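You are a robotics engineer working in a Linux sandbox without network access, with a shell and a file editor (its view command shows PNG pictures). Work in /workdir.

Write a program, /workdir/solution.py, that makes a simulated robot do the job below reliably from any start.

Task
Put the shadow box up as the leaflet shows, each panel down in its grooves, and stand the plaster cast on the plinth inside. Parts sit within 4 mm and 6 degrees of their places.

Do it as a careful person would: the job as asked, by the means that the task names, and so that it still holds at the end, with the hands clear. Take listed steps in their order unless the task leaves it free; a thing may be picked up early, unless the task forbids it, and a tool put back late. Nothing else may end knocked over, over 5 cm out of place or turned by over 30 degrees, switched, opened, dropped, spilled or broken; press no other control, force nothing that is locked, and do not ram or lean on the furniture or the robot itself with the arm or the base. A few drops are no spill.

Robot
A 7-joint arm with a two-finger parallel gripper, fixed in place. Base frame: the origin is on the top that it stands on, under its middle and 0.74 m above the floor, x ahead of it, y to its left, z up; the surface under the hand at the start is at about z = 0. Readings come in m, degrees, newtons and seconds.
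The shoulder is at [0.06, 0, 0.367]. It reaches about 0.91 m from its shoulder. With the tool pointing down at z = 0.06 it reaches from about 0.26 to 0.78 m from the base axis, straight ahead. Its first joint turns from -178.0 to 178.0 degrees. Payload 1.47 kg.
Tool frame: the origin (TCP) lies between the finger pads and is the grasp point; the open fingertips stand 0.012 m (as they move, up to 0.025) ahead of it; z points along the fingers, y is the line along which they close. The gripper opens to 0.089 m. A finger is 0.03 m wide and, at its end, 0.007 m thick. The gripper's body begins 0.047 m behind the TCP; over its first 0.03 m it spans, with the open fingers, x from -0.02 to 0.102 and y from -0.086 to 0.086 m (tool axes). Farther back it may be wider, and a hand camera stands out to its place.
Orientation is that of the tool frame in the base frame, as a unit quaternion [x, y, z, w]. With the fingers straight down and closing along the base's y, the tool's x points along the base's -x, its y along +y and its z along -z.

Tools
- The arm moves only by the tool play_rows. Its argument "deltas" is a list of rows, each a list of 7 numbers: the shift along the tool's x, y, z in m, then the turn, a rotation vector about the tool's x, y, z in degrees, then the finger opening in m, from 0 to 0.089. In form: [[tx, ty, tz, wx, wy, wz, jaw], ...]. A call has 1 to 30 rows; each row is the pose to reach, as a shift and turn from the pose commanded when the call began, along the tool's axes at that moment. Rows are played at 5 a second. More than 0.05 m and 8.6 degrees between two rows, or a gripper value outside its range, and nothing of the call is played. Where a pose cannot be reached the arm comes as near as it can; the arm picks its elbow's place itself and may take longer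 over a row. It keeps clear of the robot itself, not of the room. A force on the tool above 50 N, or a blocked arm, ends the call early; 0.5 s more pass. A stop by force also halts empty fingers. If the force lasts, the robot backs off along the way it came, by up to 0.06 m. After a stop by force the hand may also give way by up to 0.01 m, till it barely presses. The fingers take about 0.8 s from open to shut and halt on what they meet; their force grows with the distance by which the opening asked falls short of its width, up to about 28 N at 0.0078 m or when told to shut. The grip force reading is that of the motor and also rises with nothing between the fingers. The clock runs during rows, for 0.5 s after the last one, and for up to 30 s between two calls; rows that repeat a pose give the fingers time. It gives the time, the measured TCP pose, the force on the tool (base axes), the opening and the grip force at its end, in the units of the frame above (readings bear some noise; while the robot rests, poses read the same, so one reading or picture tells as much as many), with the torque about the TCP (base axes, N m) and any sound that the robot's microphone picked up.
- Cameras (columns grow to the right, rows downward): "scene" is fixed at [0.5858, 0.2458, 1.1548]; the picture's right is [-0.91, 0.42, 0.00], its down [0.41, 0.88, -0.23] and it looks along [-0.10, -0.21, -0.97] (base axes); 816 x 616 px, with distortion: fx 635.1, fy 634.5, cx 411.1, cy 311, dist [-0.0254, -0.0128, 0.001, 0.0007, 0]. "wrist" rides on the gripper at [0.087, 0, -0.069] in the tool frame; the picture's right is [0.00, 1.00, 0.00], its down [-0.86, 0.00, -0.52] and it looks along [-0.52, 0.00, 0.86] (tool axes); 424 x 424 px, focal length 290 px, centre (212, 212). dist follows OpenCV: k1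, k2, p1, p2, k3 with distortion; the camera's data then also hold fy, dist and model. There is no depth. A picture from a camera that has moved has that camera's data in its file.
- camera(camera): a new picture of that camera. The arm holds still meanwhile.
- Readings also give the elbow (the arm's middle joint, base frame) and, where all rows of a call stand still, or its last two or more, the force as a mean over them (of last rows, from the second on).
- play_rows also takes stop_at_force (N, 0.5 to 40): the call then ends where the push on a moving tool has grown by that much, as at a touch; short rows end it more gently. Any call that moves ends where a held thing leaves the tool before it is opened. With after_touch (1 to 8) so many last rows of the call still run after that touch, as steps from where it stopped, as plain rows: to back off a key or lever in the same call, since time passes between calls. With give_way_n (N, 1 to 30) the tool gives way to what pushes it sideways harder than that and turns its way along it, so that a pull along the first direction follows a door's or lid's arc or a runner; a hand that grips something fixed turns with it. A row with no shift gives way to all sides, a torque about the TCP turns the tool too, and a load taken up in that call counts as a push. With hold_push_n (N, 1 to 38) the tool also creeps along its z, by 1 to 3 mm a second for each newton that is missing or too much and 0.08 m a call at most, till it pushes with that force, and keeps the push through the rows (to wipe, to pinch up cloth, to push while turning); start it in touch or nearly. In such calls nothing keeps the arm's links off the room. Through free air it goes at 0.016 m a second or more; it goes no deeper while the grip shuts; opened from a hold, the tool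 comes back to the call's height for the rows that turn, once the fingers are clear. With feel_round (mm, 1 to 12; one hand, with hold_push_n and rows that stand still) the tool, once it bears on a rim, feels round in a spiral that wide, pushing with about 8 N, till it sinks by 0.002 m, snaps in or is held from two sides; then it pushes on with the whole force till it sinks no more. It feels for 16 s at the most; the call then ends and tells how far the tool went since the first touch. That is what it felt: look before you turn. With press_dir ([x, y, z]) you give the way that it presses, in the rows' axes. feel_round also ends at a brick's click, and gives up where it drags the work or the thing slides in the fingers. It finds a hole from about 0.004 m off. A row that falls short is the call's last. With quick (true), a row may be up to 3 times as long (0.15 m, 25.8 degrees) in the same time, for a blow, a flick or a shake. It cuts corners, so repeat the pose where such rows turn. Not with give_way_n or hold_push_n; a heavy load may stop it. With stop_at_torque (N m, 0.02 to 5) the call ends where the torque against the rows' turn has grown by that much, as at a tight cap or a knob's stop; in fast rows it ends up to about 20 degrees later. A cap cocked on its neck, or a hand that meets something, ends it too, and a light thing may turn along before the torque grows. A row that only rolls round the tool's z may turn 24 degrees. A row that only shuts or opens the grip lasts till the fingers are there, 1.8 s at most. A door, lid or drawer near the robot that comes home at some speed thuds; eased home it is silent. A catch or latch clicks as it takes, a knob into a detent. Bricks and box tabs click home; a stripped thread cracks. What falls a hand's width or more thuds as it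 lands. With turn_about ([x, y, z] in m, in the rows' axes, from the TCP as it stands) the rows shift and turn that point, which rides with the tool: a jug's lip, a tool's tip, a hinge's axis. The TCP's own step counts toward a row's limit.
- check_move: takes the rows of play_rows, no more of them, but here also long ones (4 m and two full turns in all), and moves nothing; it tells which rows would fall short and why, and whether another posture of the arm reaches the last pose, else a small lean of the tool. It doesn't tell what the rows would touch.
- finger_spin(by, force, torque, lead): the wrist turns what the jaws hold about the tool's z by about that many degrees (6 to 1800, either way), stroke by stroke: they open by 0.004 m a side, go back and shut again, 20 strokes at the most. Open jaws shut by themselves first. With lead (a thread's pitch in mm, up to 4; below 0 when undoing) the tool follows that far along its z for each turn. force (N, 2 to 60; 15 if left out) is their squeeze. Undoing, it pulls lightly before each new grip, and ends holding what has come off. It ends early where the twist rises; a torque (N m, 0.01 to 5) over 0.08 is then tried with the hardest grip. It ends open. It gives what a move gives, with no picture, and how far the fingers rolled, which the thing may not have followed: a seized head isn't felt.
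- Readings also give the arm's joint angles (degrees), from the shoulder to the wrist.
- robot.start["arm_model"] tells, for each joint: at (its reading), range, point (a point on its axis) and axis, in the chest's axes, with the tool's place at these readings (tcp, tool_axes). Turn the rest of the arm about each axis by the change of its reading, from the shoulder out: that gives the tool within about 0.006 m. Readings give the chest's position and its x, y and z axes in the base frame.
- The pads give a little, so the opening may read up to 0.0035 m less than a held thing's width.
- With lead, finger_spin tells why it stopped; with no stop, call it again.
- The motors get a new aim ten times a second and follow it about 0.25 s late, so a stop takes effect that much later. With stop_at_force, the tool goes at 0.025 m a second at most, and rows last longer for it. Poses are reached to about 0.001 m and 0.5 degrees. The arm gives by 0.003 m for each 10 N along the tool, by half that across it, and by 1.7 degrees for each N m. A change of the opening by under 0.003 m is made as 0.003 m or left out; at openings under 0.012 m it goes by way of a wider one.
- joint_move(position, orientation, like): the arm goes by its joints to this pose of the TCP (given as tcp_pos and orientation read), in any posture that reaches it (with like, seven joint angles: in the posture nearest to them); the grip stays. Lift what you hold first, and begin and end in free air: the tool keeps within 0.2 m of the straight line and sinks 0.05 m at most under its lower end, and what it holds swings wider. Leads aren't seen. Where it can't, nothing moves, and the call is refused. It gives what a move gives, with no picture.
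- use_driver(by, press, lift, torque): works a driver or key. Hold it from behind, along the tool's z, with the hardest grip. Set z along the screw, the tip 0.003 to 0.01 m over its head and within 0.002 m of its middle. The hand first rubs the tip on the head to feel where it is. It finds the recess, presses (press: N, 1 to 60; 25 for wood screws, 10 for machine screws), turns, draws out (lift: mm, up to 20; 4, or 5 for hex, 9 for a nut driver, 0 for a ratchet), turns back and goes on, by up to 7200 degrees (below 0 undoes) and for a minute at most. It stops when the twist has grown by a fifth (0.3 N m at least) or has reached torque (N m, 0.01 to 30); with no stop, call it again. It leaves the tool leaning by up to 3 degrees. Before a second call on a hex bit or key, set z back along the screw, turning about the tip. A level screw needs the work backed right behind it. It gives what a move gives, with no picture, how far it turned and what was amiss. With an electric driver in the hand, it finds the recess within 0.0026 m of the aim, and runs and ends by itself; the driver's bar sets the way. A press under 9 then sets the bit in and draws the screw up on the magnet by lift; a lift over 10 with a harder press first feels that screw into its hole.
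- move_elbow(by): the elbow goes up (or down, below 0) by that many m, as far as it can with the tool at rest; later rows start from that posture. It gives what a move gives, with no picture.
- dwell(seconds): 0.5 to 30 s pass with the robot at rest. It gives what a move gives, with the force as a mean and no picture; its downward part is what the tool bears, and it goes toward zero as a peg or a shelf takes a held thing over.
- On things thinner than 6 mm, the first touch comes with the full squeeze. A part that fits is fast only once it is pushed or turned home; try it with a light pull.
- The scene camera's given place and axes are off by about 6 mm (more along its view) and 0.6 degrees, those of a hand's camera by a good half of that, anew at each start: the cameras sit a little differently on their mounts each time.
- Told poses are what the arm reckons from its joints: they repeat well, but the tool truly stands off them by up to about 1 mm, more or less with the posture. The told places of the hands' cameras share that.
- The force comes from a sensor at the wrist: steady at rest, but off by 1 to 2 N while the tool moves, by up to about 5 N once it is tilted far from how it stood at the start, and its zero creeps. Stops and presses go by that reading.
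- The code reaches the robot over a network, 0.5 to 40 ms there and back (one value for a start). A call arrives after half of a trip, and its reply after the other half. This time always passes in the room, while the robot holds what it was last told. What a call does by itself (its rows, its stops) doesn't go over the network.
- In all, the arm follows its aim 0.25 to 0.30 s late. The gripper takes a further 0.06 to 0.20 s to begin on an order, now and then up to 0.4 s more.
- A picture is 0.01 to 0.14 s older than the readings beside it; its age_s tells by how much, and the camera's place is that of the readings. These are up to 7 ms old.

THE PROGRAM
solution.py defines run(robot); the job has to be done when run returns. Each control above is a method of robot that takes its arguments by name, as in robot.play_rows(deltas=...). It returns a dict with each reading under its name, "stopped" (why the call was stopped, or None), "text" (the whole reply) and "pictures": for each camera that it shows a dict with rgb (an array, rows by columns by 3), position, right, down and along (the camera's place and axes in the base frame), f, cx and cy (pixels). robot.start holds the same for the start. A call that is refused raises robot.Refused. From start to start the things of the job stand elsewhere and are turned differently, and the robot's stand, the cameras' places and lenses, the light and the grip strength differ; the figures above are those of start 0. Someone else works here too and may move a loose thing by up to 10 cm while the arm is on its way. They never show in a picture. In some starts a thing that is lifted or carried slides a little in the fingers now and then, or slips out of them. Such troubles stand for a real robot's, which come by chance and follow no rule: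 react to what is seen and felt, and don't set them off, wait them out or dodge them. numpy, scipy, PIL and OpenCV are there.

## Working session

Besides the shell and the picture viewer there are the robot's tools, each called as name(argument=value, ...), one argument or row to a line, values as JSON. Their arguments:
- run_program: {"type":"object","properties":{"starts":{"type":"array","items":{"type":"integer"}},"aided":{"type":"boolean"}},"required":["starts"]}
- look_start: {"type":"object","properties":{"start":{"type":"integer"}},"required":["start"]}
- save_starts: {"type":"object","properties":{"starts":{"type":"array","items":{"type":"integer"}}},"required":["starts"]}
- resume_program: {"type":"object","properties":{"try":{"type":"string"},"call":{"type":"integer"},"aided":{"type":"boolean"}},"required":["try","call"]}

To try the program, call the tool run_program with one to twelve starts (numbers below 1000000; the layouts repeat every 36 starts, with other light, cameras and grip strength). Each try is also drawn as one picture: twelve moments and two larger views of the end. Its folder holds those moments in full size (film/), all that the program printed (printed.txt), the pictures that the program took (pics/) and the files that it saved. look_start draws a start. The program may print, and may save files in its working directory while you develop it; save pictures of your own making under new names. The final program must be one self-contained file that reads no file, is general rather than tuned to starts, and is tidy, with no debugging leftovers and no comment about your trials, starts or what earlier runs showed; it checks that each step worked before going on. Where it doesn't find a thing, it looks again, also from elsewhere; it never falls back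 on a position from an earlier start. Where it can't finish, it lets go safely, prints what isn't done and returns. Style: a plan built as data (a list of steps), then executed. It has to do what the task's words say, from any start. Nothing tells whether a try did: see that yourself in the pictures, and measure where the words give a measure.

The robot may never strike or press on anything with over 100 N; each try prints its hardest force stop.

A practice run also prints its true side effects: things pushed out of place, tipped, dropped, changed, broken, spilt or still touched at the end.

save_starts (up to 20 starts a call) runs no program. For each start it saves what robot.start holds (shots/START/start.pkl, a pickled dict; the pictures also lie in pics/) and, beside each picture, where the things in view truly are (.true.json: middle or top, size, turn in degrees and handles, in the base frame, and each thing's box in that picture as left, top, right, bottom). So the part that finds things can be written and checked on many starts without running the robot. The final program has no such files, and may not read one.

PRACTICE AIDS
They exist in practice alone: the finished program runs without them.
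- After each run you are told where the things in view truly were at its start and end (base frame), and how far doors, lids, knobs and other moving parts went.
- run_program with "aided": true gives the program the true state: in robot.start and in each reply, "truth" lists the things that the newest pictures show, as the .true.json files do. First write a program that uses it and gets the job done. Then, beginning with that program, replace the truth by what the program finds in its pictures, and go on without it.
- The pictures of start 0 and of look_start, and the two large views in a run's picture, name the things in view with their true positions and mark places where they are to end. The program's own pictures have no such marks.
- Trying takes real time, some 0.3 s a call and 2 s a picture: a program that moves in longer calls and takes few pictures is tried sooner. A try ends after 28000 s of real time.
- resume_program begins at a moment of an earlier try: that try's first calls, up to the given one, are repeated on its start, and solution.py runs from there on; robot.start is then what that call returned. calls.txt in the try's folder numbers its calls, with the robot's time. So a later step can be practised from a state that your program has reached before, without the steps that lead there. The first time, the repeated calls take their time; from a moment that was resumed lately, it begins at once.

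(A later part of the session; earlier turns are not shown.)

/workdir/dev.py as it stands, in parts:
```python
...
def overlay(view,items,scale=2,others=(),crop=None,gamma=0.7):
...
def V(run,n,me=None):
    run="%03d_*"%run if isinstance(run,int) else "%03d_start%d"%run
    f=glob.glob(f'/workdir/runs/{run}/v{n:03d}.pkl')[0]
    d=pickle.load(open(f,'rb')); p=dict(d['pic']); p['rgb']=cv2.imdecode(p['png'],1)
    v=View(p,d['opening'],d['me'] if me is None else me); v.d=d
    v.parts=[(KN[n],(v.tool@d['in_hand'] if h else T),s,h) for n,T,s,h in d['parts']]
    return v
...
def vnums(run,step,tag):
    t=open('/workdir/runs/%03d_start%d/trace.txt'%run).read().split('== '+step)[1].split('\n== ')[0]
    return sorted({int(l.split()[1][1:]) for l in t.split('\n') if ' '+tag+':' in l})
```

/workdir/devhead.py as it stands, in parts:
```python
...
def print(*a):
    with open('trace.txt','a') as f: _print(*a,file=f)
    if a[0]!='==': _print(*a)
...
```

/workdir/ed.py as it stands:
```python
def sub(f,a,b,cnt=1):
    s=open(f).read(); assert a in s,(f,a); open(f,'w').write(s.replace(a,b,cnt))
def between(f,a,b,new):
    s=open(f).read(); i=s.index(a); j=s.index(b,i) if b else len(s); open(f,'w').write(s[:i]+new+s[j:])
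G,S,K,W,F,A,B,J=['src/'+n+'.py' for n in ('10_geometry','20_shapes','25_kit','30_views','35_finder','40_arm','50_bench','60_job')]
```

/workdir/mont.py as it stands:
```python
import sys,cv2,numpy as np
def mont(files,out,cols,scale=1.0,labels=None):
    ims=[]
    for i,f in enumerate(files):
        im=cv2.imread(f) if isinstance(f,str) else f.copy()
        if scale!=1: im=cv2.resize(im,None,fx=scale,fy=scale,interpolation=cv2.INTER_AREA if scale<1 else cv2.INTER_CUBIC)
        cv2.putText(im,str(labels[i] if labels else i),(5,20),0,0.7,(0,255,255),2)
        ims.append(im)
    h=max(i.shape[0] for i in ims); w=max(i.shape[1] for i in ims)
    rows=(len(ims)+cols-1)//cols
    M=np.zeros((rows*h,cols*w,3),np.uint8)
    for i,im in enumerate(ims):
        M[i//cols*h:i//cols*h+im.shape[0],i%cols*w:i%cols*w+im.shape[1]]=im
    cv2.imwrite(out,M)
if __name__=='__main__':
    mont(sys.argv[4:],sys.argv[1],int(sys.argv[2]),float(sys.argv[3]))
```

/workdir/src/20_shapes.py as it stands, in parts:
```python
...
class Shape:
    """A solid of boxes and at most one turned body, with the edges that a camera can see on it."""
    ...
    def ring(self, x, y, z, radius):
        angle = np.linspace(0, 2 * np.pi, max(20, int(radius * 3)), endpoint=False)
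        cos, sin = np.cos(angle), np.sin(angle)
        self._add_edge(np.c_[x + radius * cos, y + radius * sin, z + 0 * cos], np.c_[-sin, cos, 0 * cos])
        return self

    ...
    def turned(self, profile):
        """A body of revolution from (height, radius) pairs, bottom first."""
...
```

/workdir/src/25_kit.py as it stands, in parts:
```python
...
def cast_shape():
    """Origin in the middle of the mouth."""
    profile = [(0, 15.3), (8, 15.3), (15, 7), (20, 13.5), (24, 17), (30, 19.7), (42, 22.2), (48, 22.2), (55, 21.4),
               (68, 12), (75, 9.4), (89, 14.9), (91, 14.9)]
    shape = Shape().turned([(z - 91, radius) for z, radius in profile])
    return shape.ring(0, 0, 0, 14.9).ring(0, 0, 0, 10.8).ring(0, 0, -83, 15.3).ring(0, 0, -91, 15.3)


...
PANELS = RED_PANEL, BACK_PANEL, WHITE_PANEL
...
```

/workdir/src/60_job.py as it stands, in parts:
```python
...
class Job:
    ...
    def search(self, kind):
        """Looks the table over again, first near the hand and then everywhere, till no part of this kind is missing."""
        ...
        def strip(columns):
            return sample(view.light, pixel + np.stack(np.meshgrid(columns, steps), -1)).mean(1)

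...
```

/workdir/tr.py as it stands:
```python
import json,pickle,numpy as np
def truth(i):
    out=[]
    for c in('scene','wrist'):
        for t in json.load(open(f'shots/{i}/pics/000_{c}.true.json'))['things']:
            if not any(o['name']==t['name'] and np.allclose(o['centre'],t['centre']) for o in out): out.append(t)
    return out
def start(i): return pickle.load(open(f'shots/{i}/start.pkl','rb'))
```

```bash
cd /workdir && sed -n 251,490p src/60_job.py; cat dev.py; cat t4.py
```

```text
        result = fit(close, [bench.floor.solid], spread((5, 5, 0.3), (0.03, 0.03, 2)),
                     mount_leeway=spread((2.5, 2.5, 5), (0.4, 0.4, 0.4)), widths=(6, 4, 2.5, 1.5, 0.9, 0.6))
        trace("cal", result, self.arm.mount_error)
        bench.floor.pose = result.pose
        bench.floor.pose = bench.identify(bench.floor, close, spread((1, 1, 0.05), (0.02, 0.02, 0.3))).pose
        views = self.look_round(heading(place) + np.linspace(*SWEEP, 6), 0.47, 0.54)
        bench.grey = np.median(np.concatenate([tint(view.image)[:280:4, ::4].reshape(-1, 3) for view in views]), 0)
        bench.take_stock(views + close)

    def search(self, kind):
        """Looks the table over again, first near the hand and then everywhere, till no part of this kind is missing."""
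        bench, spot = self.bench, self.arm.tool[:3, 3]
        sweep = heading(bench.floor.middle) + np.array(SWEEP)
        azimuths = np.clip(heading(spot), *sweep + [20, -20]) + np.array([-20, 0, 20])
        bench.review(self.look_round(azimuths, np.clip(np.hypot(*spot[:2]) - 0.03, 0.38, 0.6), 0.42), spots_near(spot, 0.3))
        for count, radius, height in ((7, 0.4, 0.48), (8, 0.56, 0.45)):
            if any(part.kind is kind and part.pose is None for part in bench.parts):
                bench.review(self.look_round(np.linspace(*sweep, count), radius, height), spots_near(bench.floor.middle, 0.7))

    def measure(self, view, z_leeway):
        """Finds where the held part sits in the fingers."""
        part = self.held
        if part.kind in PANELS:
            result = fit([view], [part.solid], spread((0.01, 0.7, 0.01), (0.4, 0.01, 0.4)), axes=view.tool)
            trace("side", result, inv(view.tool) @ result.move @ view.tool)
            part.pose = result.pose
            part.pose = panel_in_hand(view, part, z_leeway)
            trace("ends", inv(view.tool) @ part.pose @ inv(self.in_hand))
        else:
            result = fit([view], [part.solid], spread((3, 0.7, z_leeway), (0.5, 2.5, 0.5)), axes=view.tool)
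            trace("held", result, inv(view.tool) @ result.move @ view.tool)
            if result.share < 0.55:
                wider = fit([view], [part.solid], spread((8, 0.7, 8), (0.5, 8, 0.5)), axes=view.tool)
                trace("wider", wider, inv(view.tool) @ wider.move @ view.tool)
                result = wider if wider.share > result.share + 0.1 else result
            part.pose = result.pose
        self.in_hand = inv(view.tool) @ part.pose

    def sight(self, view, step):
        """Where the floor stands as this view shows it, judged by all that is built on it."""
        bench = self.bench
        built = [bench.floor, *bench.built()]
        result = fit([view], [thing.solid for thing in built], spread((1.5, 1.5, 0.05), (0.02, 0.02, 0.4)), bench.solids(*built))
        trace("built", result, inv(bench.floor.pose) @ result.pose)
        frame = result.pose
        for part in built[1:]:
            if part.kind in (*POSTS, PLINTH):
                r = fit([view], [(part.kind.shape, result.move @ part.pose)], spread((0.6, 0.6, 0.01), (0.01, 0.01, 0.01)),
                        bench.solids(part), axes=result.pose, wide=False)
                if r.sought > 20:
                    trace("   " + part.step.name, r, untwist(inv(result.pose) @ r.move @ result.pose)[:2] / MM)
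                    if step.kind is CAST and part.kind is PLINTH:
                        frame = r.move @ result.pose
        return frame

    # ---- the steps

    def refine(self, part, views, leeway):
        """Fits a loose part to close views; if it isn't there, it counts as missing."""
        result = self.bench.identify(part, views, leeway)
        trace("pick", result, inv(part.pose) @ result.pose)
        if result.share < 0.42:
            part.pose = None
            raise Trouble(f"the {part.kind.name} isn't where it was")
        part.pose = result.pose

    def confirm(self, part, view):
        """Checks with a new view that a part still lies where it was just seen."""
        axes = upright(part.middle, heading(part.pose[:3, 0]))
        result = fit([view], [part.solid], spread((5, 5, 0.3), (0.3, 0.3, 1.5)), self.bench.solids(part), axes)
        trace("still", result, inv(part.pose) @ result.pose)
        if result.sought > 30 and (result.share < 0.35 or np.linalg.norm(apply(result.move, part.middle) - part.middle) > 6 * MM):
            part.pose = None
            self.move(approach(self.arm.aim, 0.05))
            raise Trouble(f"the {part.kind.name} has been moved")

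    def close_in(self, step):
        """Brings the hand over the part for a step and has a close look; gives the grip and that view."""
        grip = self.planner.choose(step)
        for _ in range(4):
            self.arm.jaw = min(0.089, grip.opening + 0.02)
            over = approach(grip.tool(), 0.1)
            self.travel(over @ shift(y=np.copysign(0.06, over[2, 1])) if step.kind in PANELS else over, grip.tool())
            part, before, view = grip.part, grip.part.pose, self.look()
            self.refine(part, [view], spread((5, 5, 2), (2, 2, 5)))
            cost, grip = self.planner.rate(part, grip.on_part, grip.width, self.bench.obstacles(part))
            if apart(before, part.pose, 15, 15) > 1 or not np.isfinite(cost):
                grip = self.planner.choose(step)
            if grip.part is part and apart(over, approach(grip.tool(), 0.1), 30, 20) < 1:
                self.move(approach(grip.tool(), 0.1))
                return grip, view
        raise Trouble(f"the {step.kind.name} can't be made out")

    def pick(self, step):
        grip, first = self.close_in(step)
        arm, part = self.arm, grip.part
        arm.jaw = grip.opening
        self.move(approach(grip.tool(), 0.04))
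        second = self.look()
        self.confirm(part, second)
        self.refine(part, [first, second], spread((2, 2, 2), (1, 1, 1)))
        tool = grip.tool()
        self.planner.failed.append(tool)
        self.move(approach(tool, 0.04))
        if self.touch(tool, 7) and np.linalg.norm(arm.tool[:3, 3] - tool[:3, 3]) > 4 * MM:
            trace("met", untwist(inv(arm.tool) @ tool)[:3] / MM, arm.state["force"])
            self.move(approach(tool, 0.1))
            raise Trouble(f"the fingers met something on their way to the {part.kind.name}")
        if part.kind in (RAIL, ROOF):
            self.confirm(part, self.look())
        arm.set_jaw(0)
        trace("grip", arm.opening, arm.state["force"])
        if abs(arm.opening - grip.width) > 3.5 * MM:
            arm.set_jaw(grip.opening)
            self.move(approach(tool, 0.1))
            raise Trouble(f"the fingers missed the {part.kind.name}")
        self.planner.failed.pop()
        slip = untwist(inv(arm.tool) @ squared(part) @ grip.on_part) * [1, 0, 1, 0, 1, 0]
        self.grip, self.in_hand, self.origin = grip, twist(slip) @ inv(grip.on_part), arm.aim
        self.move(shift(z=0.03) @ arm.aim, 0.04)

    def seat(self, step):
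        kind, arm, bench = step.kind, self.arm, self.bench
        cost, place = self.planner.goal(step, self.held, self.in_hand, self.grip.opening)
        foot = np.array([0, 0, kind.skin[:, 2].min()])
        aside = pose(-0.04 * unit(place[:3, 3] * [1, 1, 0]) + 0.01 * UP) if kind in PANELS else np.eye(4)
        z_leeway = 0.5 if kind is CAST else 2
        for attempt, (dx, dy) in enumerate(((0, 0), (0, 0), (0, 0), (1, 0), (-1, 0), (0, 1), (0, -1), (1, 1), (-1, -1), (0, 0))):
            home = bench.floor.pose @ place @ inv(self.in_hand)
            lookout = shift(z=kind.entry + 0.02) @ bench.floor.pose @ aside @ place @ inv(self.in_hand)
            self.move(lookout, 0.08) if attempt else self.carry(lookout, home)
            view = self.look()
            self.measure(view, z_leeway)
            floor = self.sight(view, step)
            goal = floor @ place @ shift(dx * MM, dy * MM)

            def miss():
                return apply(goal, foot) - apply(arm.tool @ self.in_hand, foot)

            if kind in PANELS:
                self.move(shift(z=kind.entry + 0.03) @ goal @ inv(self.in_hand), 0.08)
            self.move(shift(z=kind.entry + 0.006) @ goal @ inv(self.in_hand), 0.04)
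            trace("above", miss() / MM)
            blocked = self.touch(shift(z=max(-0.002, kind.entry - 0.008)) @ goal @ inv(self.in_hand), 4, 0.01)
            trace("enter", miss() / MM, arm.state["force"], blocked)
            if not blocked:
                blocked = self.touch(shift(z=-0.004) @ goal @ inv(self.in_hand), 6)
                trace("home", miss() / MM, arm.state["force"], blocked)
            short = -miss()[2]
            if short < min(0.005, kind.entry * 0.5):
                break
            if abs(short - kind.entry) < 0.008 and kind is not CAST:
                self.in_hand = inv(arm.tool) @ shift(z=kind.entry + 0.0003 - short) @ arm.tool @ self.in_hand
                z_leeway = 0.1
            self.move(shift(z=miss()[2] + kind.entry + 0.02) @ arm.aim, 0.05)
        else:
            raise Trouble(f"the {kind.name} doesn't go into its place")
        part = self.held
        part.pose = floor @ place
        self.release()
        result = bench.identify(part, [self.look()], spread((1.5, 1.5, 1), (0.7, 0.7, 1)))
        trace("check", result, inv(part.pose) @ result.pose)
        part.pose = result.pose if result.share > 0.4 else None
        bench.judge(part)
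        if part.step:
            part.pose = bench.floor.pose @ step.place

    def release(self):
        grip, self.grip = self.grip, None
        self.arm.set_jaw(grip.opening)
        self.move(approach(self.arm.aim, 0.04), 0.1)
        self.move(shift(z=0.04) @ self.arm.aim)

    def work(self):
        """Carries out the plan; a step that didn't work out is tried again after a new look at the table."""
        tries = {step: 0 for step in PLAN}
        while self.bench.undone():
            step = self.bench.undone()[0]
            tries[step] += 1
            if tries[step] > 8:
                raise Trouble(f"the {step.name} couldn't be fitted")
            print("==", step.name)
            try:
                if not self.held:
                    if any(part.kind is step.kind and part.pose is None for part in self.bench.parts):
                        self.search(step.kind)
                        continue
                    self.pick(step)
                self.seat(step)
            except Trouble as trouble:
                print(f"{step.name}: {trouble}")
        self.search(None)


def panel_in_hand(view, part, z_leeway):
    """A held panel is seen edge on: its pose follows from where its near end begins and ends in the picture."""
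    half = part.kind.skin[:, 0].max() * np.sign(part.pose[:3, 0] @ view.tool[:3, 0])
    rows, misses = [], []
    for z in (-PANEL_HEIGHT * MM, 0):
        corner = apply(part.pose, [half, 0, z])
        pixel = view.project(corner)
        width = abs(view.project(corner + 2 * MM * part.pose[:3, 1]) - pixel)[0]
        steps = np.arange(-30, 30.1, 0.5)

        def strip(columns):
            return sample(view.light, pixel + np.stack(np.meshgrid(columns, steps), -1)).mean(1)

        signal = strip(np.linspace(-0.4, 0.4, 5) * width)
        if z:
            signal = np.linalg.norm(signal - strip(np.array([-1, 1]) * (width + 3)), axis=1, keepdims=True)
            slope = gaussian_filter1d(signal, 3, axis=0, order=1)[:, 0]
        else:
            slope = np.linalg.norm(gaussian_filter1d(signal, 3, axis=0, order=1), axis=1)
        misses.append(steps[np.argmax(slope * np.exp(-0.5 * (steps / 25) ** 2))])
        rows.append([(view.project(apply(view.tool @ twist(step) @ inv(view.tool), corner)) - pixel)[1]
                     for step in np.diag(spread((1.5, 0, z_leeway), (0, 2, 0)))])
    trace("corners", np.array(misses))
    rows = np.array(rows)
    step = rows.T @ np.linalg.solve(rows @ rows.T + np.diag([0.3, 2.0]) ** 2, misses)
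    return view.tool @ twist(step * spread((1.5, 0, z_leeway), (0, 2, 0))) @ inv(view.tool) @ part.pose


def run(robot):
    job = Job(robot)
    try:
        job.survey()
        job.work()
    except Trouble as trouble:
        print(f"stopped: {trouble}")
    for step in job.bench.undone():
        print(f"not done: {step.name}")
import glob,pickle,sys,os
exec(''.join(open(f).read() for f in sorted(glob.glob('/workdir/src/*.py'))))
from mont import mont
np.set_printoptions(precision=2,suppress=True,linewidth=160)
def load(f,me,o=0.089):
    return View(pickle.load(open(f,'rb'))['pictures']['wrist'],o,me)
def show(T): 
    return '(%.2f %.2f %.2f | yaw %.2f tilt %.2f)'%(*(T[:3,3]*1000),heading(T[:3,0]),tilt(T))
def overlay(view,items,scale=2,others=(),crop=None,gamma=0.7):
    im=(255*(np.clip(view.image,0,255)[...,::-1]/255.)**gamma).astype(np.uint8)
    im=cv2.resize(im,None,fx=scale,fy=scale,interpolation=cv2.INTER_CUBIC)
    for sh,T in items:
        e=Edges(view,sh,T,[o for o in others if o[1] is not T],4.0)
        if not len(e.points): continue
        pk,m=e.match(np.zeros(len(e.points)),0.6)
        for p,mm in zip(e.pixels,m):
            cv2.circle(im,tuple(np.rint(((p+0.5)*scale-0.5)*8).astype(int)),6,(0,255,0) if mm>0.4 else (0,0,255),-1,cv2.LINE_AA,3)
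    if crop is not None:
        x0,y0,x1,y1=[int(c*scale) for c in crop]; im=im[y0:y1,x0:x1]
    return im
def edge_report(views,shape,T,others=(),width=1.5):
    """mean miss per edge, in mm, along the outward directions of the shape frame"""
    out={}
    for v in views:
        e=Edges(v,shape,T,others,5.0)
        if not len(e.points): continue
        off,J=e.linearise(np.eye(4),T); pk,m=e.match(off,width)
        for i in range(len(m)):
            if m[i]>0.3: out.setdefault(e.ids[i],[]).append((J[i,:3],pk[i]-off[i],e.local[i]))
    return out
def fit_dims(make,x0,views,T,leeway,others=(),widths=(2.5,1.5,1,0.7,0.6),sig=3.0):
    """make(x)->shape ; Gauss-Newton on dims (mm) and pose"""
    x=np.array(x0,float)
    for w in widths:
      for it in range(3):
        rows=[];ys=[];ws=[]
        sh=make(x); alts=[make(x+0.002*np.eye(len(x))[k]) for k in range(len(x))]
        for v in views:
            e=Edges(v,sh,T,others,max(4,round(3*w)))
            if not len(e.points): continue
            eye=apply(inv(T),v.camera[:3,3]); P=sh.edges(eye)[0]
            off,J=e.linearise(np.eye(4),T); pk,m=e.match(off,w)
            cols=[]
            for a in alts:
                Q=a.edges(eye)[0]; idx=cKDTree(Q).query(apply(inv(T),e.points))[1]; d=(Q[idx]-apply(inv(T),e.points))/0.002
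                d[np.linalg.norm(d,axis=1)>0.003]=0
                cols.append((J[:,:3]*d).sum(1))
            rows.append(np.c_[J[:,:6],np.array(cols).T]); ys.append(pk-off); ws.append(m*e.weights/0.5)
        A=np.concatenate(rows);y=np.concatenate(ys);W=np.concatenate(ws)
        H=A.T@(A*W[:,None])+np.diag(np.r_[leeway,np.full(len(x),sig)]**-2.)
        s=np.linalg.solve(H,A.T@(W*y)); T=T@twist(s); x=x+s[6:]
    return x,T,np.sqrt(np.diag(np.linalg.inv(H)))[6:]
U=spread((1,1,1),(1,1,1))
def loadv(f,me=None):
    d=pickle.load(open(f,'rb')); return View(d['pictures']['wrist'],d['opening'],d['me'] if me is None else me)
def trace(*a): pass
KN={k.name:k for k in (FLOOR,CORNER_POST,END_POST,PLINTH,CAST,BACK_PANEL,RED_PANEL,WHITE_PANEL,RAIL,ROOF,STAND,RACK,HOLDER,LEAFLET)}
def V(run,n,me=None):
    run="%03d_*"%run if isinstance(run,int) else "%03d_start%d"%run
    f=glob.glob(f'/workdir/runs/{run}/v{n:03d}.pkl')[0]
    d=pickle.load(open(f,'rb')); p=dict(d['pic']); p['rgb']=cv2.imdecode(p['png'],1)
    v=View(p,d['opening'],d['me'] if me is None else me); v.d=d
    v.parts=[(KN[n],(v.tool@d['in_hand'] if h else T),s,h) for n,T,s,h in d['parts']]
    return v
def dataset(run,s):
    me=pickle.load(open(f'/workdir/runs/{run:03d}_start{s}/me.pkl','rb'))
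    return [V((run,s),n,me) for n in range(10)]
def true_parts(s):
    from tr import truth
    T=truth(s%36); out=[]
    back=[np.array(t['centre']) for t in T if t['name']=='back panel'][0]
    for t in T:
        c=np.array(t['centre'])
        k={'stage floor':FLOOR,'corner post':CORNER_POST,'end post':END_POST,'back panel':BACK_PANEL,'tie rail':RAIL,'roof shade':ROOF,'turning plinth':PLINTH,'plaster cast':CAST}.get(t['name'])
        if t['name']=='side panel': k=RED_PANEL if np.linalg.norm(c-back)<0.13 else WHITE_PANEL
        if k is None: continue
        top=k.skin[:,2].max()+(0.009 if k is FLOOR else 0)
        out.append((k,upright(c,t['yaw'])@shift(z=t['size'][2]/2-top),t['tilt']))
    return out
SETS=[37,39,40,41,44,48,50,53,56,59,62,69]

def LOG(run):
    f=open(glob.glob('/workdir/runs/%03d_start%d/log.pkl'%run)[0],'rb'); out=[]
    while True:
        try: out.append(pickle.load(f))
        except EOFError: return out
def joint_dims(make,x0,groups,leeway,widths=(2.5,1.5,1.0,0.7,0.7),sig=1.0):
    """groups: [(views,T,others)], shared dims"""
    x=np.array(x0,float); Ts=[g[1] for g in groups]; n=len(x); G=len(groups)
    for w in widths:
      for it in range(2):
        H=np.diag(np.r_[np.tile(leeway,G),np.broadcast_to(sig,n)]**-2.); b=np.zeros(len(H)); b[6*G:]=-(x-x0)/np.broadcast_to(sig,n)**2
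        sh=make(x); alts=[make(x+0.002*np.eye(n)[k]) for k in range(n)]; sh_=[]
        for g,(views,_,others) in enumerate(groups):
          T=Ts[g]; a_=b_=0
          for v in views:
            e=Edges(v,sh,T,others,max(4,round(3*w)))
            if not len(e.points): continue
            eye=apply(inv(T),v.camera[:3,3]); L=apply(inv(T),e.points)
            off,J=e.linearise(np.eye(4),T); pk,m=e.match(off,w); a_+=(m*e.weights).sum(); b_+=e.weights.sum()
            A=np.zeros((len(off),len(H))); A[:,6*g:6*g+6]=J[:,:6]
            for k,a in enumerate(alts):
                Q=a.edges(eye)[0]; d=(Q[cKDTree(Q).query(L)[1]]-L)/0.002; d[np.linalg.norm(d,axis=1)>0.003]=0
                A[:,6*G+k]=(J[:,:3]*d).sum(1)
            W=m*e.weights/0.5; H+=A.T@(A*W[:,None]); b+=A.T@(W*(pk-off))
          sh_.append(a_/max(b_,1e-9))
        s=np.linalg.solve(H,b); x=x+s[6*G:]; Ts=[T@twist(s[6*g:6*g+6]) for g,T in enumerate(Ts)]
    return x,Ts,np.array(sh_)
def vnums(run,step,tag):
    t=open('/workdir/runs/%03d_start%d/trace.txt'%run).read().split('== '+step)[1].split('\n== ')[0]
    return sorted({int(l.split()[1][1:]) for l in t.split('\n') if ' '+tag+':' in l})
from dev import *
import time
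class R: pass
from tr import start
st=start(0); r=R(); r.start=st
print([k for k in st])
arm=Arm(r)
for s in map(int,sys.argv[1:]):
    P=true_parts(s); b=Bench(); b.parts=[]
    for k,T,t in P:
        if k is FLOOR: b.floor.pose=T
        else:
            if k is CAST and t>45: T=None
            b.parts.append(Thing(k,T))
    class F:
        def add(s,x): pass
    b.add_fixtures(F(),WHITE_PANEL); b.add_fixtures(F(),CORNER_POST)
    pl=Planner(arm,b); out=[]; t0=time.time()
    import dev
    for step in PLAN:
        L=[]; dev.trace=lambda *a:L.append(a)
        try:
            g=pl.choose(step); out.append('%.1f%s'%(L[-1][1],'n' if g.opening<g.width+0.007 else '')); g.part.pose=b.floor.pose@step.place; g.part.step=step
        except Trouble as e: out.append('XX')
    print(s,' '.join(out),'%.0fs'%(time.time()-t0))
```

View /workdir/start0/pics/000_scene.png

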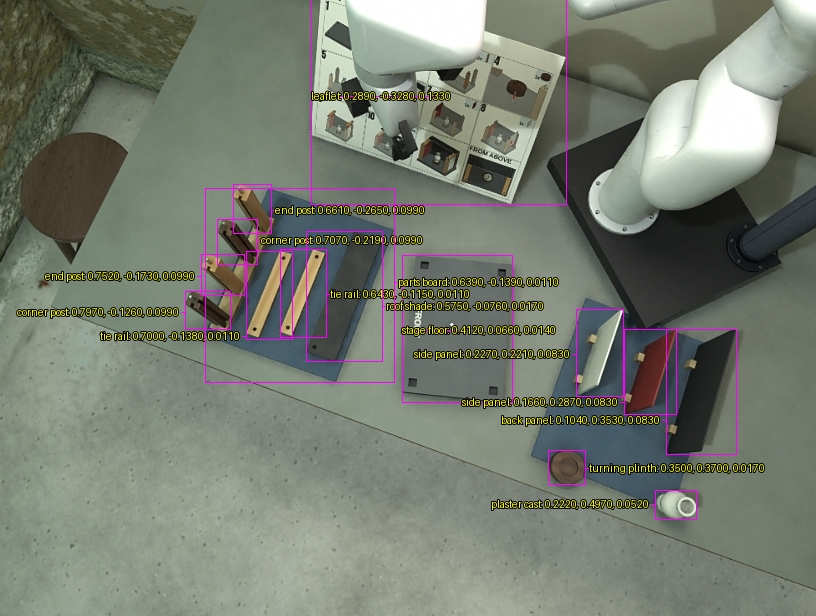

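```bash
cd /workdir && export OMP_NUM_THREADS=1 OPENBLAS_NUM_THREADS=1 && python - <<'E'
from ed import *
between(K,'def cast_shape','class Kind','''def cast_shape():
    """Origin in the middle of the mouth."""
    profile = [(0, 16), (7.3, 16), (14.5, 6.6), (19.4, 14), (23.6, 17.5), (25.6, 19), (41.2, 22.9), (53, 22.15), (59, 19.1),
               (68.2, 10.9), (75.8, 10), (88, 15), (91, 15)]
    shape = Shape().turned([(z - 91, radius) for z, radius in profile])
    return shape.ring(0, 0, 0, 15).ring(0, 0, 0, 10.9).ring(0, 0, -83.7, 16).ring(0, 0, -91, 16)


''')
E
ls runs | tail -20; for s in 76 77; do echo == $s; awk '/== back panel/{f=1} f' runs/018_start$s/trace.txt | cut -c1-170 | head -40; done
```

```text
014_start60
015_start24
016_start42
016_start46
016_start72
016_start96
017_start46
017_start53
017_start72
017_start96
018_start53
018_start73
018_start74
018_start75
018_start76
018_start77
018_start79
018_start80
018_start81
018_start96
== 76
== back panel
  t246 v37 choose: 0.0380 [ 35. 0. -20. 180. 0. 0.] 0.0280
  t252 v38 pick: share 0.27 sup 140 [ 4.11 0.78 -0.12 1.64 0.03 1. ]
back panel: the back panel isn't where it was
== back panel
  t258 v41 review: red panel share 0.81 sup 197 [-0.27 -1.2 -1.53 -0.17 0.07 -0.27]
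  t258 v41 review: white panel share 0.79 sup 150 [ 0.79 1.2 -0.26 -1.29 -0.03 -0.82]
  t258 v41 review: roof shade share 0.00 sup 0 [ 0. 0. 0. 0. 0. -0.]
  t258 v41 review: tie rail share 0.00 sup 0 [0. 0. 0. 0. 0. 0.]
  t258 v41 review: tie rail share 0.00 sup 0 [ 0. 0. 0. 0. 0. -0.]
  t258 v41 review: plinth share 0.93 sup 8 [-0.26 -1.29 0.19 -0. -0.03 0. ]
  t258 v41 review: cast share 0.89 sup 19 [-0.72 -0.73 0.15 -0.02 0.1 0. ]
  t258 v41 find: back panel 1.2468 [326.36 135.46 149.17 1.84 -4.76 178.82]
  t258 v41    fit: share 0.40 sup 358 [326.26 137.85 149.37 2.03 -2.74 179.31]
== back panel
  t258 v41 choose: 0.0509 [-35. 0. -20. 0. 180. 0.] 0.0280
  t267 v42 pick: share 0.26 sup 155 [-8.69 4.62 0.14 -2.85 0.01 -0.6 ]
back panel: the back panel isn't where it was
== back panel
  t274 v45 review: red panel share 0.81 sup 206 [-0.34 -1.15 -1.31 0.02 0.05 -0.23]
  t274 v45 review: white panel share 0.79 sup 152 [ 0.82 1.12 -0.23 -1.28 -0.06 -0.8 ]
  t274 v45 review: roof shade share 0.00 sup 0 [ 0. 0. 0. 0. 0. -0.]
  t274 v45 review: tie rail share 0.00 sup 0 [0. 0. 0. 0. 0. 0.]
  t274 v45 review: tie rail share 0.00 sup 0 [ 0. 0. 0. 0. 0. -0.]
  t274 v45 review: plinth share 0.95 sup 5 [-0.08 -1.17 0.17 -0. -0.03 0. ]
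  t274 v45 review: cast share 0.87 sup 18 [-0.8 -0.88 0.15 -0.04 0.17 0. ]
  t274 v45 find: back panel 1.2526 [323. 135.71 149.13 2.47 -1.54 -1.61]
  t274 v45    fit: share 0.36 sup 304 [324.52 137.28 149.35 1.8 -1.07 -1.21]
== back panel
  t274 v45 choose: 0.0302 [ 35. 0. -20. 180. 0. 0.] 0.0280
  t288 v46 pick: share 0.31 sup 135 [-1.8 -4.08 -0.02 2.56 0.04 1.02]
back panel: the back panel isn't where it was
== back panel
  t295 v49 review: red panel share 0.80 sup 204 [-0.21 -1.16 -1.01 0.14 0.05 -0.28]
  t295 v49 review: white panel share 0.79 sup 151 [ 0.95 1.19 0.1 -1.3 0.03 -0.79]
  t295 v49 review: roof shade share 0.00 sup 0 [ 0. 0. 0. 0. 0. -0.]
  t295 v49 review: tie rail share 0.00 sup 0 [0. 0. 0. 0. 0. 0.]
  t295 v49 review: tie rail share 0.00 sup 0 [ 0. 0. 0. 0. 0. -0.]
  t295 v49 review: plinth share 0.94 sup 8 [-0.25 -1.31 0.19 -0. -0.03 0. ]
  t295 v49 review: cast share 0.87 sup 19 [-0.84 -0.79 0.14 -0.05 0.15 0. ]
== 77
== back panel
  t572 v94 choose: 0.0429 [ 35. 0. -20. 180. 0. 0.] 0.0280
  t577 v95 pick: share 0.36 sup 130 [-1.07 0.43 -0. -0.28 0.03 -0.34]
back panel: the back panel isn't where it was
== back panel
  t585 v98 review: red panel share 0.81 sup 159 [-0.34 -0.03 0.25 0.22 0.24 -0.87]
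  t585 v98 review: white panel share 0.80 sup 148 [ 0.59 0.57 0.2 -1.35 0.01 -1. ]
  t585 v98 review: roof shade share 0.00 sup 0 [ 0. 0. 0. 0. -0. 0.]
  t585 v98 review: tie rail share 0.00 sup 0 [ 0. 0. 0. 0. 0. -0.]
  t585 v98 review: tie rail share 0.00 sup 0 [ 0. 0. 0. 0. -0. 0.]
  t585 v98 review: plinth share 0.81 sup 10 [-1.13 1.24 0.14 -0.01 0.02 -0. ]
  t585 v98 review: cast share 0.87 sup 28 [-1.31 0.11 -0.11 0.08 -0.23 0. ]
  t585 v98 find: back panel 1.2663 [318.75 147.92 153.65 -1.66 -3.3 178.78]
  t585 v98    fit: share 0.47 sup 305 [318.21 147.66 153.73 -1.17 -2.87 179.07]
== back panel
  t585 v98 choose: 0.0308 [-35. 0. -20. 0. 180. 0.] 0.0280
  t595 v99 pick: share 0.33 sup 130 [ 4.76 1.69 0.1 -0.43 -0.03 0.02]
back panel: the back panel isn't where it was
== back panel
  t602 v102 review: red panel share 0.80 sup 167 [-0.79 -0.41 0.82 0.33 0.17 -0.87]
  t602 v102 review: white panel share 0.78 sup 147 [ 1.27 1.13 0.68 -1.34 0.05 -1.01]
  t602 v102 review: roof shade share 0.00 sup 0 [ 0. 0. 0. 0. -0. 0.]
  t602 v102 review: tie rail share 0.00 sup 0 [ 0. 0. 0. 0. 0. -0.]
  t602 v102 review: tie rail share 0.00 sup 0 [ 0. 0. 0. 0. -0. 0.]
  t602 v102 review: plinth share 0.80 sup 11 [-1.1 0.78 0.08 -0.02 0.02 0. ]
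  t602 v102 review: cast share 0.84 sup 28 [-1.38 -0.49 -0.17 0.06 0.01 0. ]
  t602 v102 find: back panel 1.2672 [317.66 148.05 153.81 1.97 -1.52 -1.14]
  t602 v102    fit: share 0.44 sup 300 [318.24 147.99 153.93 1.86 -1.03 -0.9 ]
== back panel
  t602 v102 choose: 0.0283 [ 35. 0. -20. 180. 0. 0.] 0.0280
  t613 v103 pick: share 0.32 sup 134 [-6.08 -1.99 0.16 0.33 0.04 0.1 ]
back panel: the back panel isn't where it was
== back panel
  t620 v106 review: red panel share 0.80 sup 160 [-0.28 -0.27 -0.28 0.29 0.18 -0.78]
  t620 v106 review: white panel share 0.79 sup 136 [ 0.91 0.66 -0.28 -1.38 0.04 -1.03]
  t620 v106 review: roof shade share 0.00 sup 0 [ 0. 0. 0. 0. -0. 0.]
  t620 v106 review: tie rail share 0.00 sup 0 [ 0. 0. 0. 0. 0. -0.]
  t620 v106 review: tie rail share 0.00 sup 0 [ 0. 0. 0. 0. -0. 0.]
  t620 v106 review: plinth share 0.79 sup 10 [-1.2 0.91 0.11 -0. 0.03 0. ]
  t620 v106 review: cast share 0.86 sup 29 [-1.55 -0.04 -0.1 0.04 -0.06 -0. ]
```

```bash
cd /workdir && export OMP_NUM_THREADS=1 OPENBLAS_NUM_THREADS=1 && cat mont.py && cat > tmp/a.py <<'E'
import sys; sys.path.insert(0,'/workdir')
from dev import *
ims=[]
for run,n in (((18,76),38),((18,77),95),((18,76),40)):
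    v=V(run,n)
    P=[(k.shape,T) for k,T,s,h in v.parts]
    B=[(k.shape,T) for k,T,s,h in v.parts if k in PANELS]
    ims.append(overlay(v,B,others=P,gamma=0.5))
cv2.imwrite('tmp/o.png',np.hstack(ims[:2]))
cv2.imwrite('tmp/o2.png',ims[2])
E
python tmp/a.py
```

```text
import sys,cv2,numpy as np
def mont(files,out,cols,scale=1.0,labels=None):
    ims=[]
    for i,f in enumerate(files):
        im=cv2.imread(f) if isinstance(f,str) else f.copy()
        if scale!=1: im=cv2.resize(im,None,fx=scale,fy=scale,interpolation=cv2.INTER_AREA if scale<1 else cv2.INTER_CUBIC)
        cv2.putText(im,str(labels[i] if labels else i),(5,20),0,0.7,(0,255,255),2)
        ims.append(im)
    h=max(i.shape[0] for i in ims); w=max(i.shape[1] for i in ims)
    rows=(len(ims)+cols-1)//cols
    M=np.zeros((rows*h,cols*w,3),np.uint8)
    for i,im in enumerate(ims):
        M[i//cols*h:i//cols*h+im.shape[0],i%cols*w:i%cols*w+im.shape[1]]=im
    cv2.imwrite(out,M)
if __name__=='__main__':
    mont(sys.argv[4:],sys.argv[1],int(sys.argv[2]),float(sys.argv[3]))
```

View /workdir/tmp/o.png

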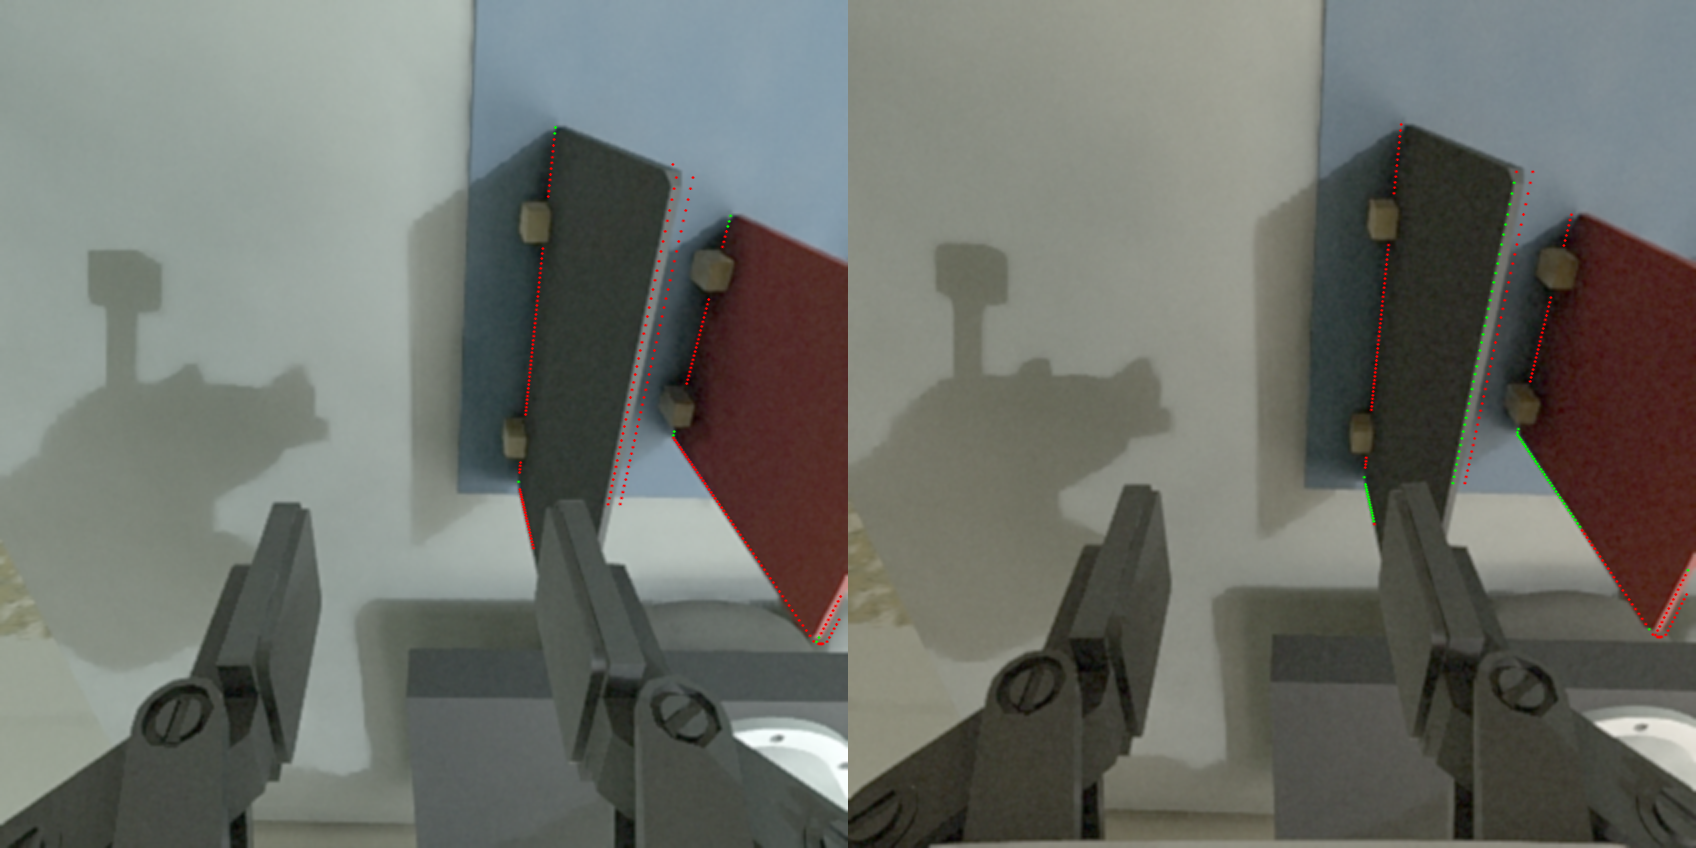

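```bash
cd /workdir && export OMP_NUM_THREADS=1 OPENBLAS_NUM_THREADS=1 && cat > tmp/a.py <<'E'
import sys; sys.path.insert(0,'/workdir')
from dev import *
ims=[]
for run in ((16,42),(17,72)):
  for st in ('back panel','red panel','white panel'):
    n=vnums(run,st,'corners')[0]
    v=V(run,n)
    ims.append(overlay(v,[],gamma=0.6,crop=(112,0,312,424),scale=1.5))
    print(run,st,n)
mont(ims,'tmp/o.png',6)
E
python tmp/a.py; awk '/== back panel/{f=1} /== left tie/{f=0} f' runs/017_start72/trace.txt | cut -c1-150 | grep -v post
```

```text
(16, 42) back panel 40
(16, 42) red panel 44
(16, 42) white panel 48
(17, 72) back panel 41
(17, 72) red panel 45
(17, 72) white panel 56
== back panel
  t241 v38 choose: 0.0419 [ 35. 0. -20. 180. 0. 0.] 0.0280
  t246 v39 pick: share 0.65 sup 168 [-3.53 0.34 -0.01 -0.2 -0.04 -0.7 ]
  t247 v40 still: share 0.70 sup 173 [ 2.94 -0.37 -0.07 -0.13 0.07 0.29]
  t247 v40 pick: share 0.62 sup 339 [-0.07 -0.32 -0. -0.14 -0.02 0.25]
  t252 v40 grip: 0.0041 [0.1, -0.4, 0.2]
  t258 v41 TRUTH: back panel [1.8  0.79 0.16] 0
  t258 v41 side: share 0.44 sup 118 [ 0.01 0.38 -0.01 0.04 -0. -0.22]
  t258 v41 corners: [-4. -1.]
  t258 v41 ends: [ 0.72 0.38 0.39 0.04 0.74 -0.22]
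  t258 v41 built: share 0.70 sup 432 [ 0.02 0.24 -0. -0.02 -0.02 0.02]
  t258 v41    plinth: share 0.62 sup 20 [ 0.1  -0.25]
  t261 v41 above: [  -0.03   -1.27 -156.32]
  t263 v41 enter: [  -0.23   -1.27 -142.02] [-0.1, -0.4, -0.5] False
  t270 v41 home: [-0.38 -0.44  0.08] [-0.6, -0.6, 1.0] True
  t273 v42 check: share 0.49 sup 141 [-0. -0.08 -0. 0. 0. 0.11]
== red panel
  t273 v42 choose: 0.1852 [ 0. 0. -20. 180. 0. 0.] 0.0280
  t278 v43 pick: share 0.47 sup 124 [-3.43 -0.12 0. -0.07 -0.02 0.28]
  t279 v44 still: share 0.51 sup 133 [ 3.73 0.05 -0.16 0.58 0.31 -0.55]
  t279 v44 pick: share 0.45 sup 264 [-0.12 0.11 -0.02 0.4 -0.03 -0.53]
  t283 v44 grip: 0.0041 [-1.2, 0.6, 0.1]
  t290 v45 TRUTH: side panel [ 3.67  0.68 -0.52] 0
  t290 v45 side: share 0.35 sup 112 [ 0.01 -0.75 -0.01 0.01 -0. 0.53]
  t290 v45 corners: [ -4.5 -23.5]
  t290 v45 ends: [ 3.3 -0.75 2.42 0.01 -0.46 0.53]
  t290 v45 built: share 0.67 sup 616 [ 0.3 0.31 -0.02 -0.02 -0.01 0. ]
  t293 v45 above: [  -0.57   -0.09 -155.71]
  t295 v45 enter: [  -1.07    0.31 -141.51] [-0.2, -0.1, -0.1] False
  t302 v45 home: [-0.48 -0.22  2.39] [0.0, -0.3, 1.0] True
  t305 v46 check: share 0.15 sup 71 [ 0. -4.59 -0. 0.3 0. -0.11]
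== red panel
  t311 v49 review: white panel share 0.84 sup 65 [-0.29 1.79 0.46 -1.1 0.06 -0.43]
  t311 v49 review: roof shade share 0.80 sup 194 [ 0.49 -0.38 0.12 0.23 -0.29 -0.14]
  t311 v49 review: tie rail share 0.95 sup 151 [-0.58 0.09 -0.19 -0. 0.21 -0.14]
  t311 v49 review: tie rail share 0.93 sup 152 [-0.52 0.04 -0.05 0.09 0.23 -0.18]
  t311 v49 review: plinth share 0.56 sup 36 [ 0.73 -0.66 -0.62 0.02 -0.07 0. ]
  t311 v49 review: cast share 0.85 sup 101 [-0.81 -0.26 -0.44 -0.11 -0.21 -0. ]
  t311 v49 find: red panel 1.3066 [360.33 -30.81 171.07 -1.57 1.53 149.37]
  t311 v49    fit: share 0.55 sup 292 [355.78 -29.8 171.13 -2.16 -0.06 148.86]
== red panel
  t311 v49 choose: 0.5547 [ 0. 0. -20. 0. 180. 0.] 0.0280
  t317 v50 pick: share 0.70 sup 97 [ 4.68 -0.87 0.12 0.02 0.01 0.88]
  t318 v51 still: share 0.72 sup 107 [-2.07 -0.15 -0.24 0.01 -0.04 0.09]
  t318 v51 pick: share 0.70 sup 187 [-0.01 -0.13 -0.01 0.03 -0.02 0.07]
  t323 v51 grip: 0.0041 [-0.2, -0.3, 0.2]
  t328 v52 TRUTH: side panel [1.58 1.02 3.85] 2
  t328 v52 side: share 0.42 sup 119 [ 0.01 -0.79 -0.01 -0.04 0. 0.66]
  t328 v52 corners: [  0.  -15.5]
  t328 v52 ends: [ 1.71 -0.79 1.35 -0.04 -0.9 0.66]
  t328 v52 built: share 0.71 sup 615 [ 0.2 -0.06 0.03 -0.03 -0.01 0.09]
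  t330 v52 above: [  -0.27    0.15 -155.79]
  t333 v52 enter: [  -0.67    0.35 -141.39] [-0.2, -0.1, -0.2] False
  t339 v52 home: [-0.72 -0.29 -3.39] [-0.4, 0.0, 0.5] True
  t343 v53 check: share 0.60 sup 94 [-0. 0.97 -0. -0.06 0. 0.31]
== white panel
  t343 v53 choose: 1.0935 [ 0. 0. -20. 180. 0. 0.] 0.0280
  t346 v54 pick: share 0.73 sup 123 [-0.31 1.36 -0.01 -1.16 -0.04 -0.42]
  t348 v55 still: share 0.84 sup 147 [ 3.39 -0.23 -0.02 -0.13 0.15 -0.07]
  t348 v55 pick: share 0.76 sup 271 [ 1.48 -0.16 -0.02 -0.14 -0.04 -0.04]
  t352 v55 grip: 0.0041 [-0.6, 0.4, 0.3]
  t359 v56 TRUTH: side panel [-1.56 -1.17 -0.08] 0
  t359 v56 side: share 0.71 sup 106 [-0.01 0.33 -0.01 0.09 -0. -0.1 ]
  t359 v56 corners: [ 2.  -5.5]
  t359 v56 ends: [ 0.3 0.33 0.32 0.09 -0.73 -0.1 ]
  t359 v56 built: share 0.62 sup 605 [0.07 0.11 0.04 0.04 0.01 0. ]
  t362 v56 above: [  -1.24    0.04 -156.21]
  t364 v56 enter: [  -0.99    0.26 -142.1 ] [-0.2, -0.1, -0.3] False
  t371 v56 home: [-1.32  0.16 -0.01] [-0.3, -0.5, 0.7] True
  t375 v57 check: share 0.52 sup 94 [ 0.01 -0.67 -0. 0.04 0. 0.44]
```

View /workdir/tmp/o.png

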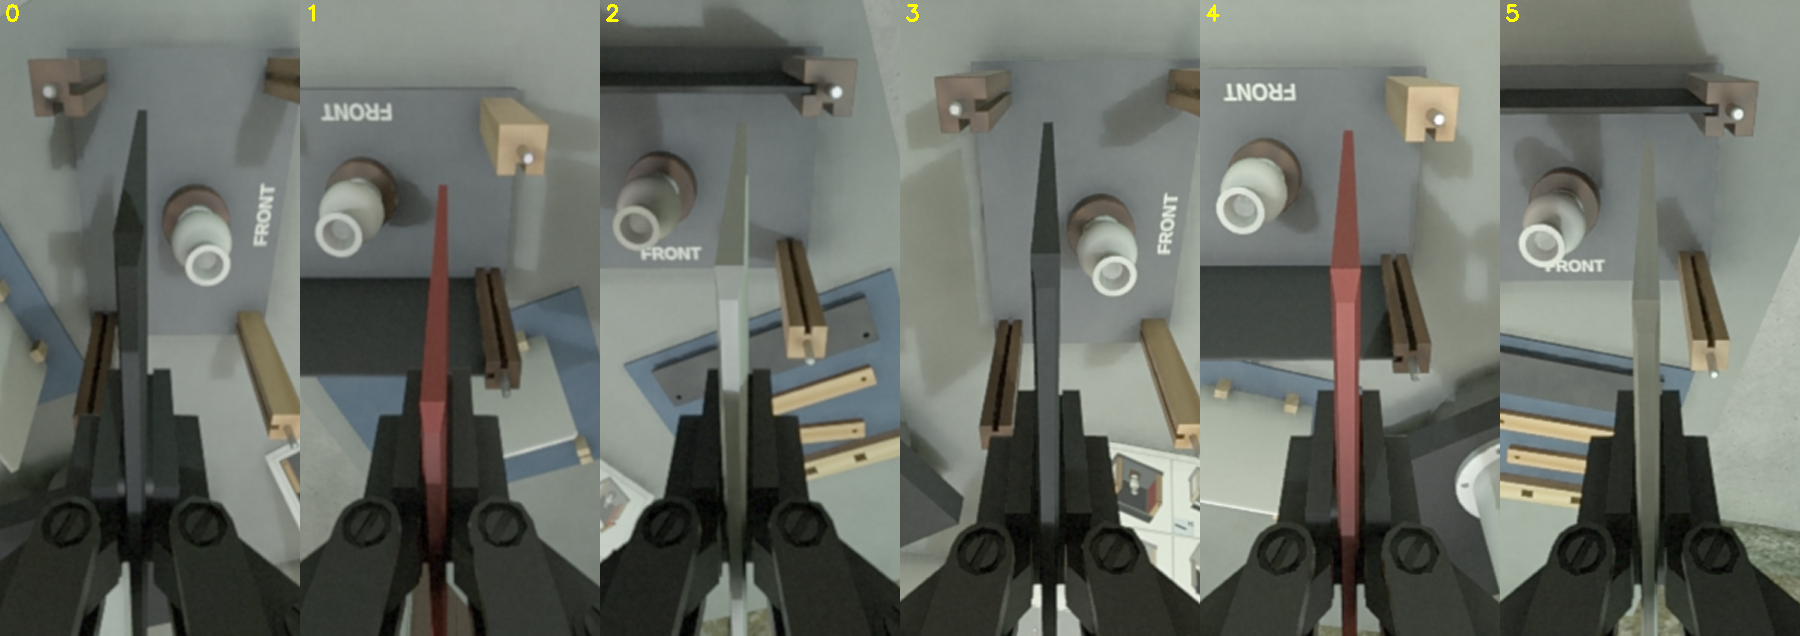

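```bash
cd /workdir && for d in runs/01[2-8]_*; do f=$d/trace.txt; [ -f $f ] || f=$d/printed.txt; echo "$d: $(grep -c '^==' $f) steps; last $(grep '^==' $f | tail -1)"; grep -E "slipped|has been moved" $f | cut -c1-100; grep TRUTH $f | python3 -c "
import sys,re
for l in sys.stdin:
    v=[float(x) for x in re.search(r'\[(.*?)\]',l).group(1).split()]
    if max(map(abs,v))>4.5: print('   ',l.strip()[:100])
" | head -8; done
```

```text
runs/012_start0: 7 steps; last == back panel
not done: back panel the part slipped out of the fingers
    t173 v27 TRUTH: turning plinth [ 2.22 -0.71 13.11] 3
    t177 v28 TRUTH: turning plinth [ 3.03  0.06 13.36] 16
    t180 v29 TRUTH: turning plinth [2.56 0.7  6.83] 6
    t218 v35 TRUTH: plaster cast [-2.05  0.61  6.38] 1
runs/012_start6: 3 steps; last == front left post
not done: front left post the part slipped out of the fingers
runs/012_start9: 7 steps; last == back panel
not done: back panel the part slipped out of the fingers
runs/013_start37: 0 steps; last 
runs/013_start39: 0 steps; last 
runs/013_start40: 0 steps; last 
runs/013_start41: 0 steps; last 
runs/013_start44: 0 steps; last 
runs/013_start48: 0 steps; last 
runs/013_start50: 0 steps; last 
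runs/013_start53: 0 steps; last 
runs/013_start56: 0 steps; last 
runs/013_start59: 0 steps; last 
runs/013_start62: 0 steps; last 
runs/013_start69: 0 steps; last 
runs/014_start36: 17 steps; last == right tie rail
    t284 v41 TRUTH: side panel [ 2.25  0.26 -5.61] 0
    t316 v45 TRUTH: side panel [  1.12  -0.53 -12.78] 1
runs/014_start60: 8 steps; last == plinth
runs/015_start24: 0 steps; last 
runs/016_start42: 12 steps; last == roof shade
runs/016_start46: 4 steps; last == back left post
runs/016_start72: 4 steps; last == back left post
runs/016_start96: 0 steps; last 
runs/017_start46: 10 steps; last == back panel
back panel: the back panel slipped out of the fingers
back panel: the back panel has been moved
runs/017_start53: 8 steps; last == plinth
runs/017_start72: 14 steps; last == roof shade
runs/017_start96: 9 steps; last == plaster cast
plaster cast: the cast has been moved
plaster cast: the cast has been moved
    t181 v28 TRUTH: end post [-0.32  0.6   5.45] 0
    t215 v32 TRUTH: turning plinth [-0.44  0.9  -4.77] 0
runs/018_start53: 13 steps; last == plaster cast
runs/018_start73: 14 steps; last == back panel
runs/018_start74: 0 steps; last 
runs/018_start75: 0 steps; last 
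runs/018_start76: 14 steps; last == back panel
runs/018_start77: 20 steps; last == back panel
    t139 v24 TRUTH: end post [-15.91   0.97  20.68] 1
    t143 v25 TRUTH: end post [-7.36  0.95 14.33] 7
    t150 v26 TRUTH: end post [-2.89  1.01 -7.79] 12
runs/018_start79: 0 steps; last 
runs/018_start80: 16 steps; last == back panel
plaster cast: the cast slipped out of the fingers
    t186 v29 TRUTH: end post [-0.73  1.62  4.71] 1
    t298 v43 TRUTH: plaster cast [-0.02 -1.34  9.51] 0
runs/018_start81: 15 steps; last == back panel
back panel: the back panel has been moved
    t111 v19 TRUTH: corner post [-0.65  0.19 14.9 ] 1
    t114 v20 TRUTH: corner post [-1.34  0.26 13.75] 4
runs/018_start96: 0 steps; last 
```

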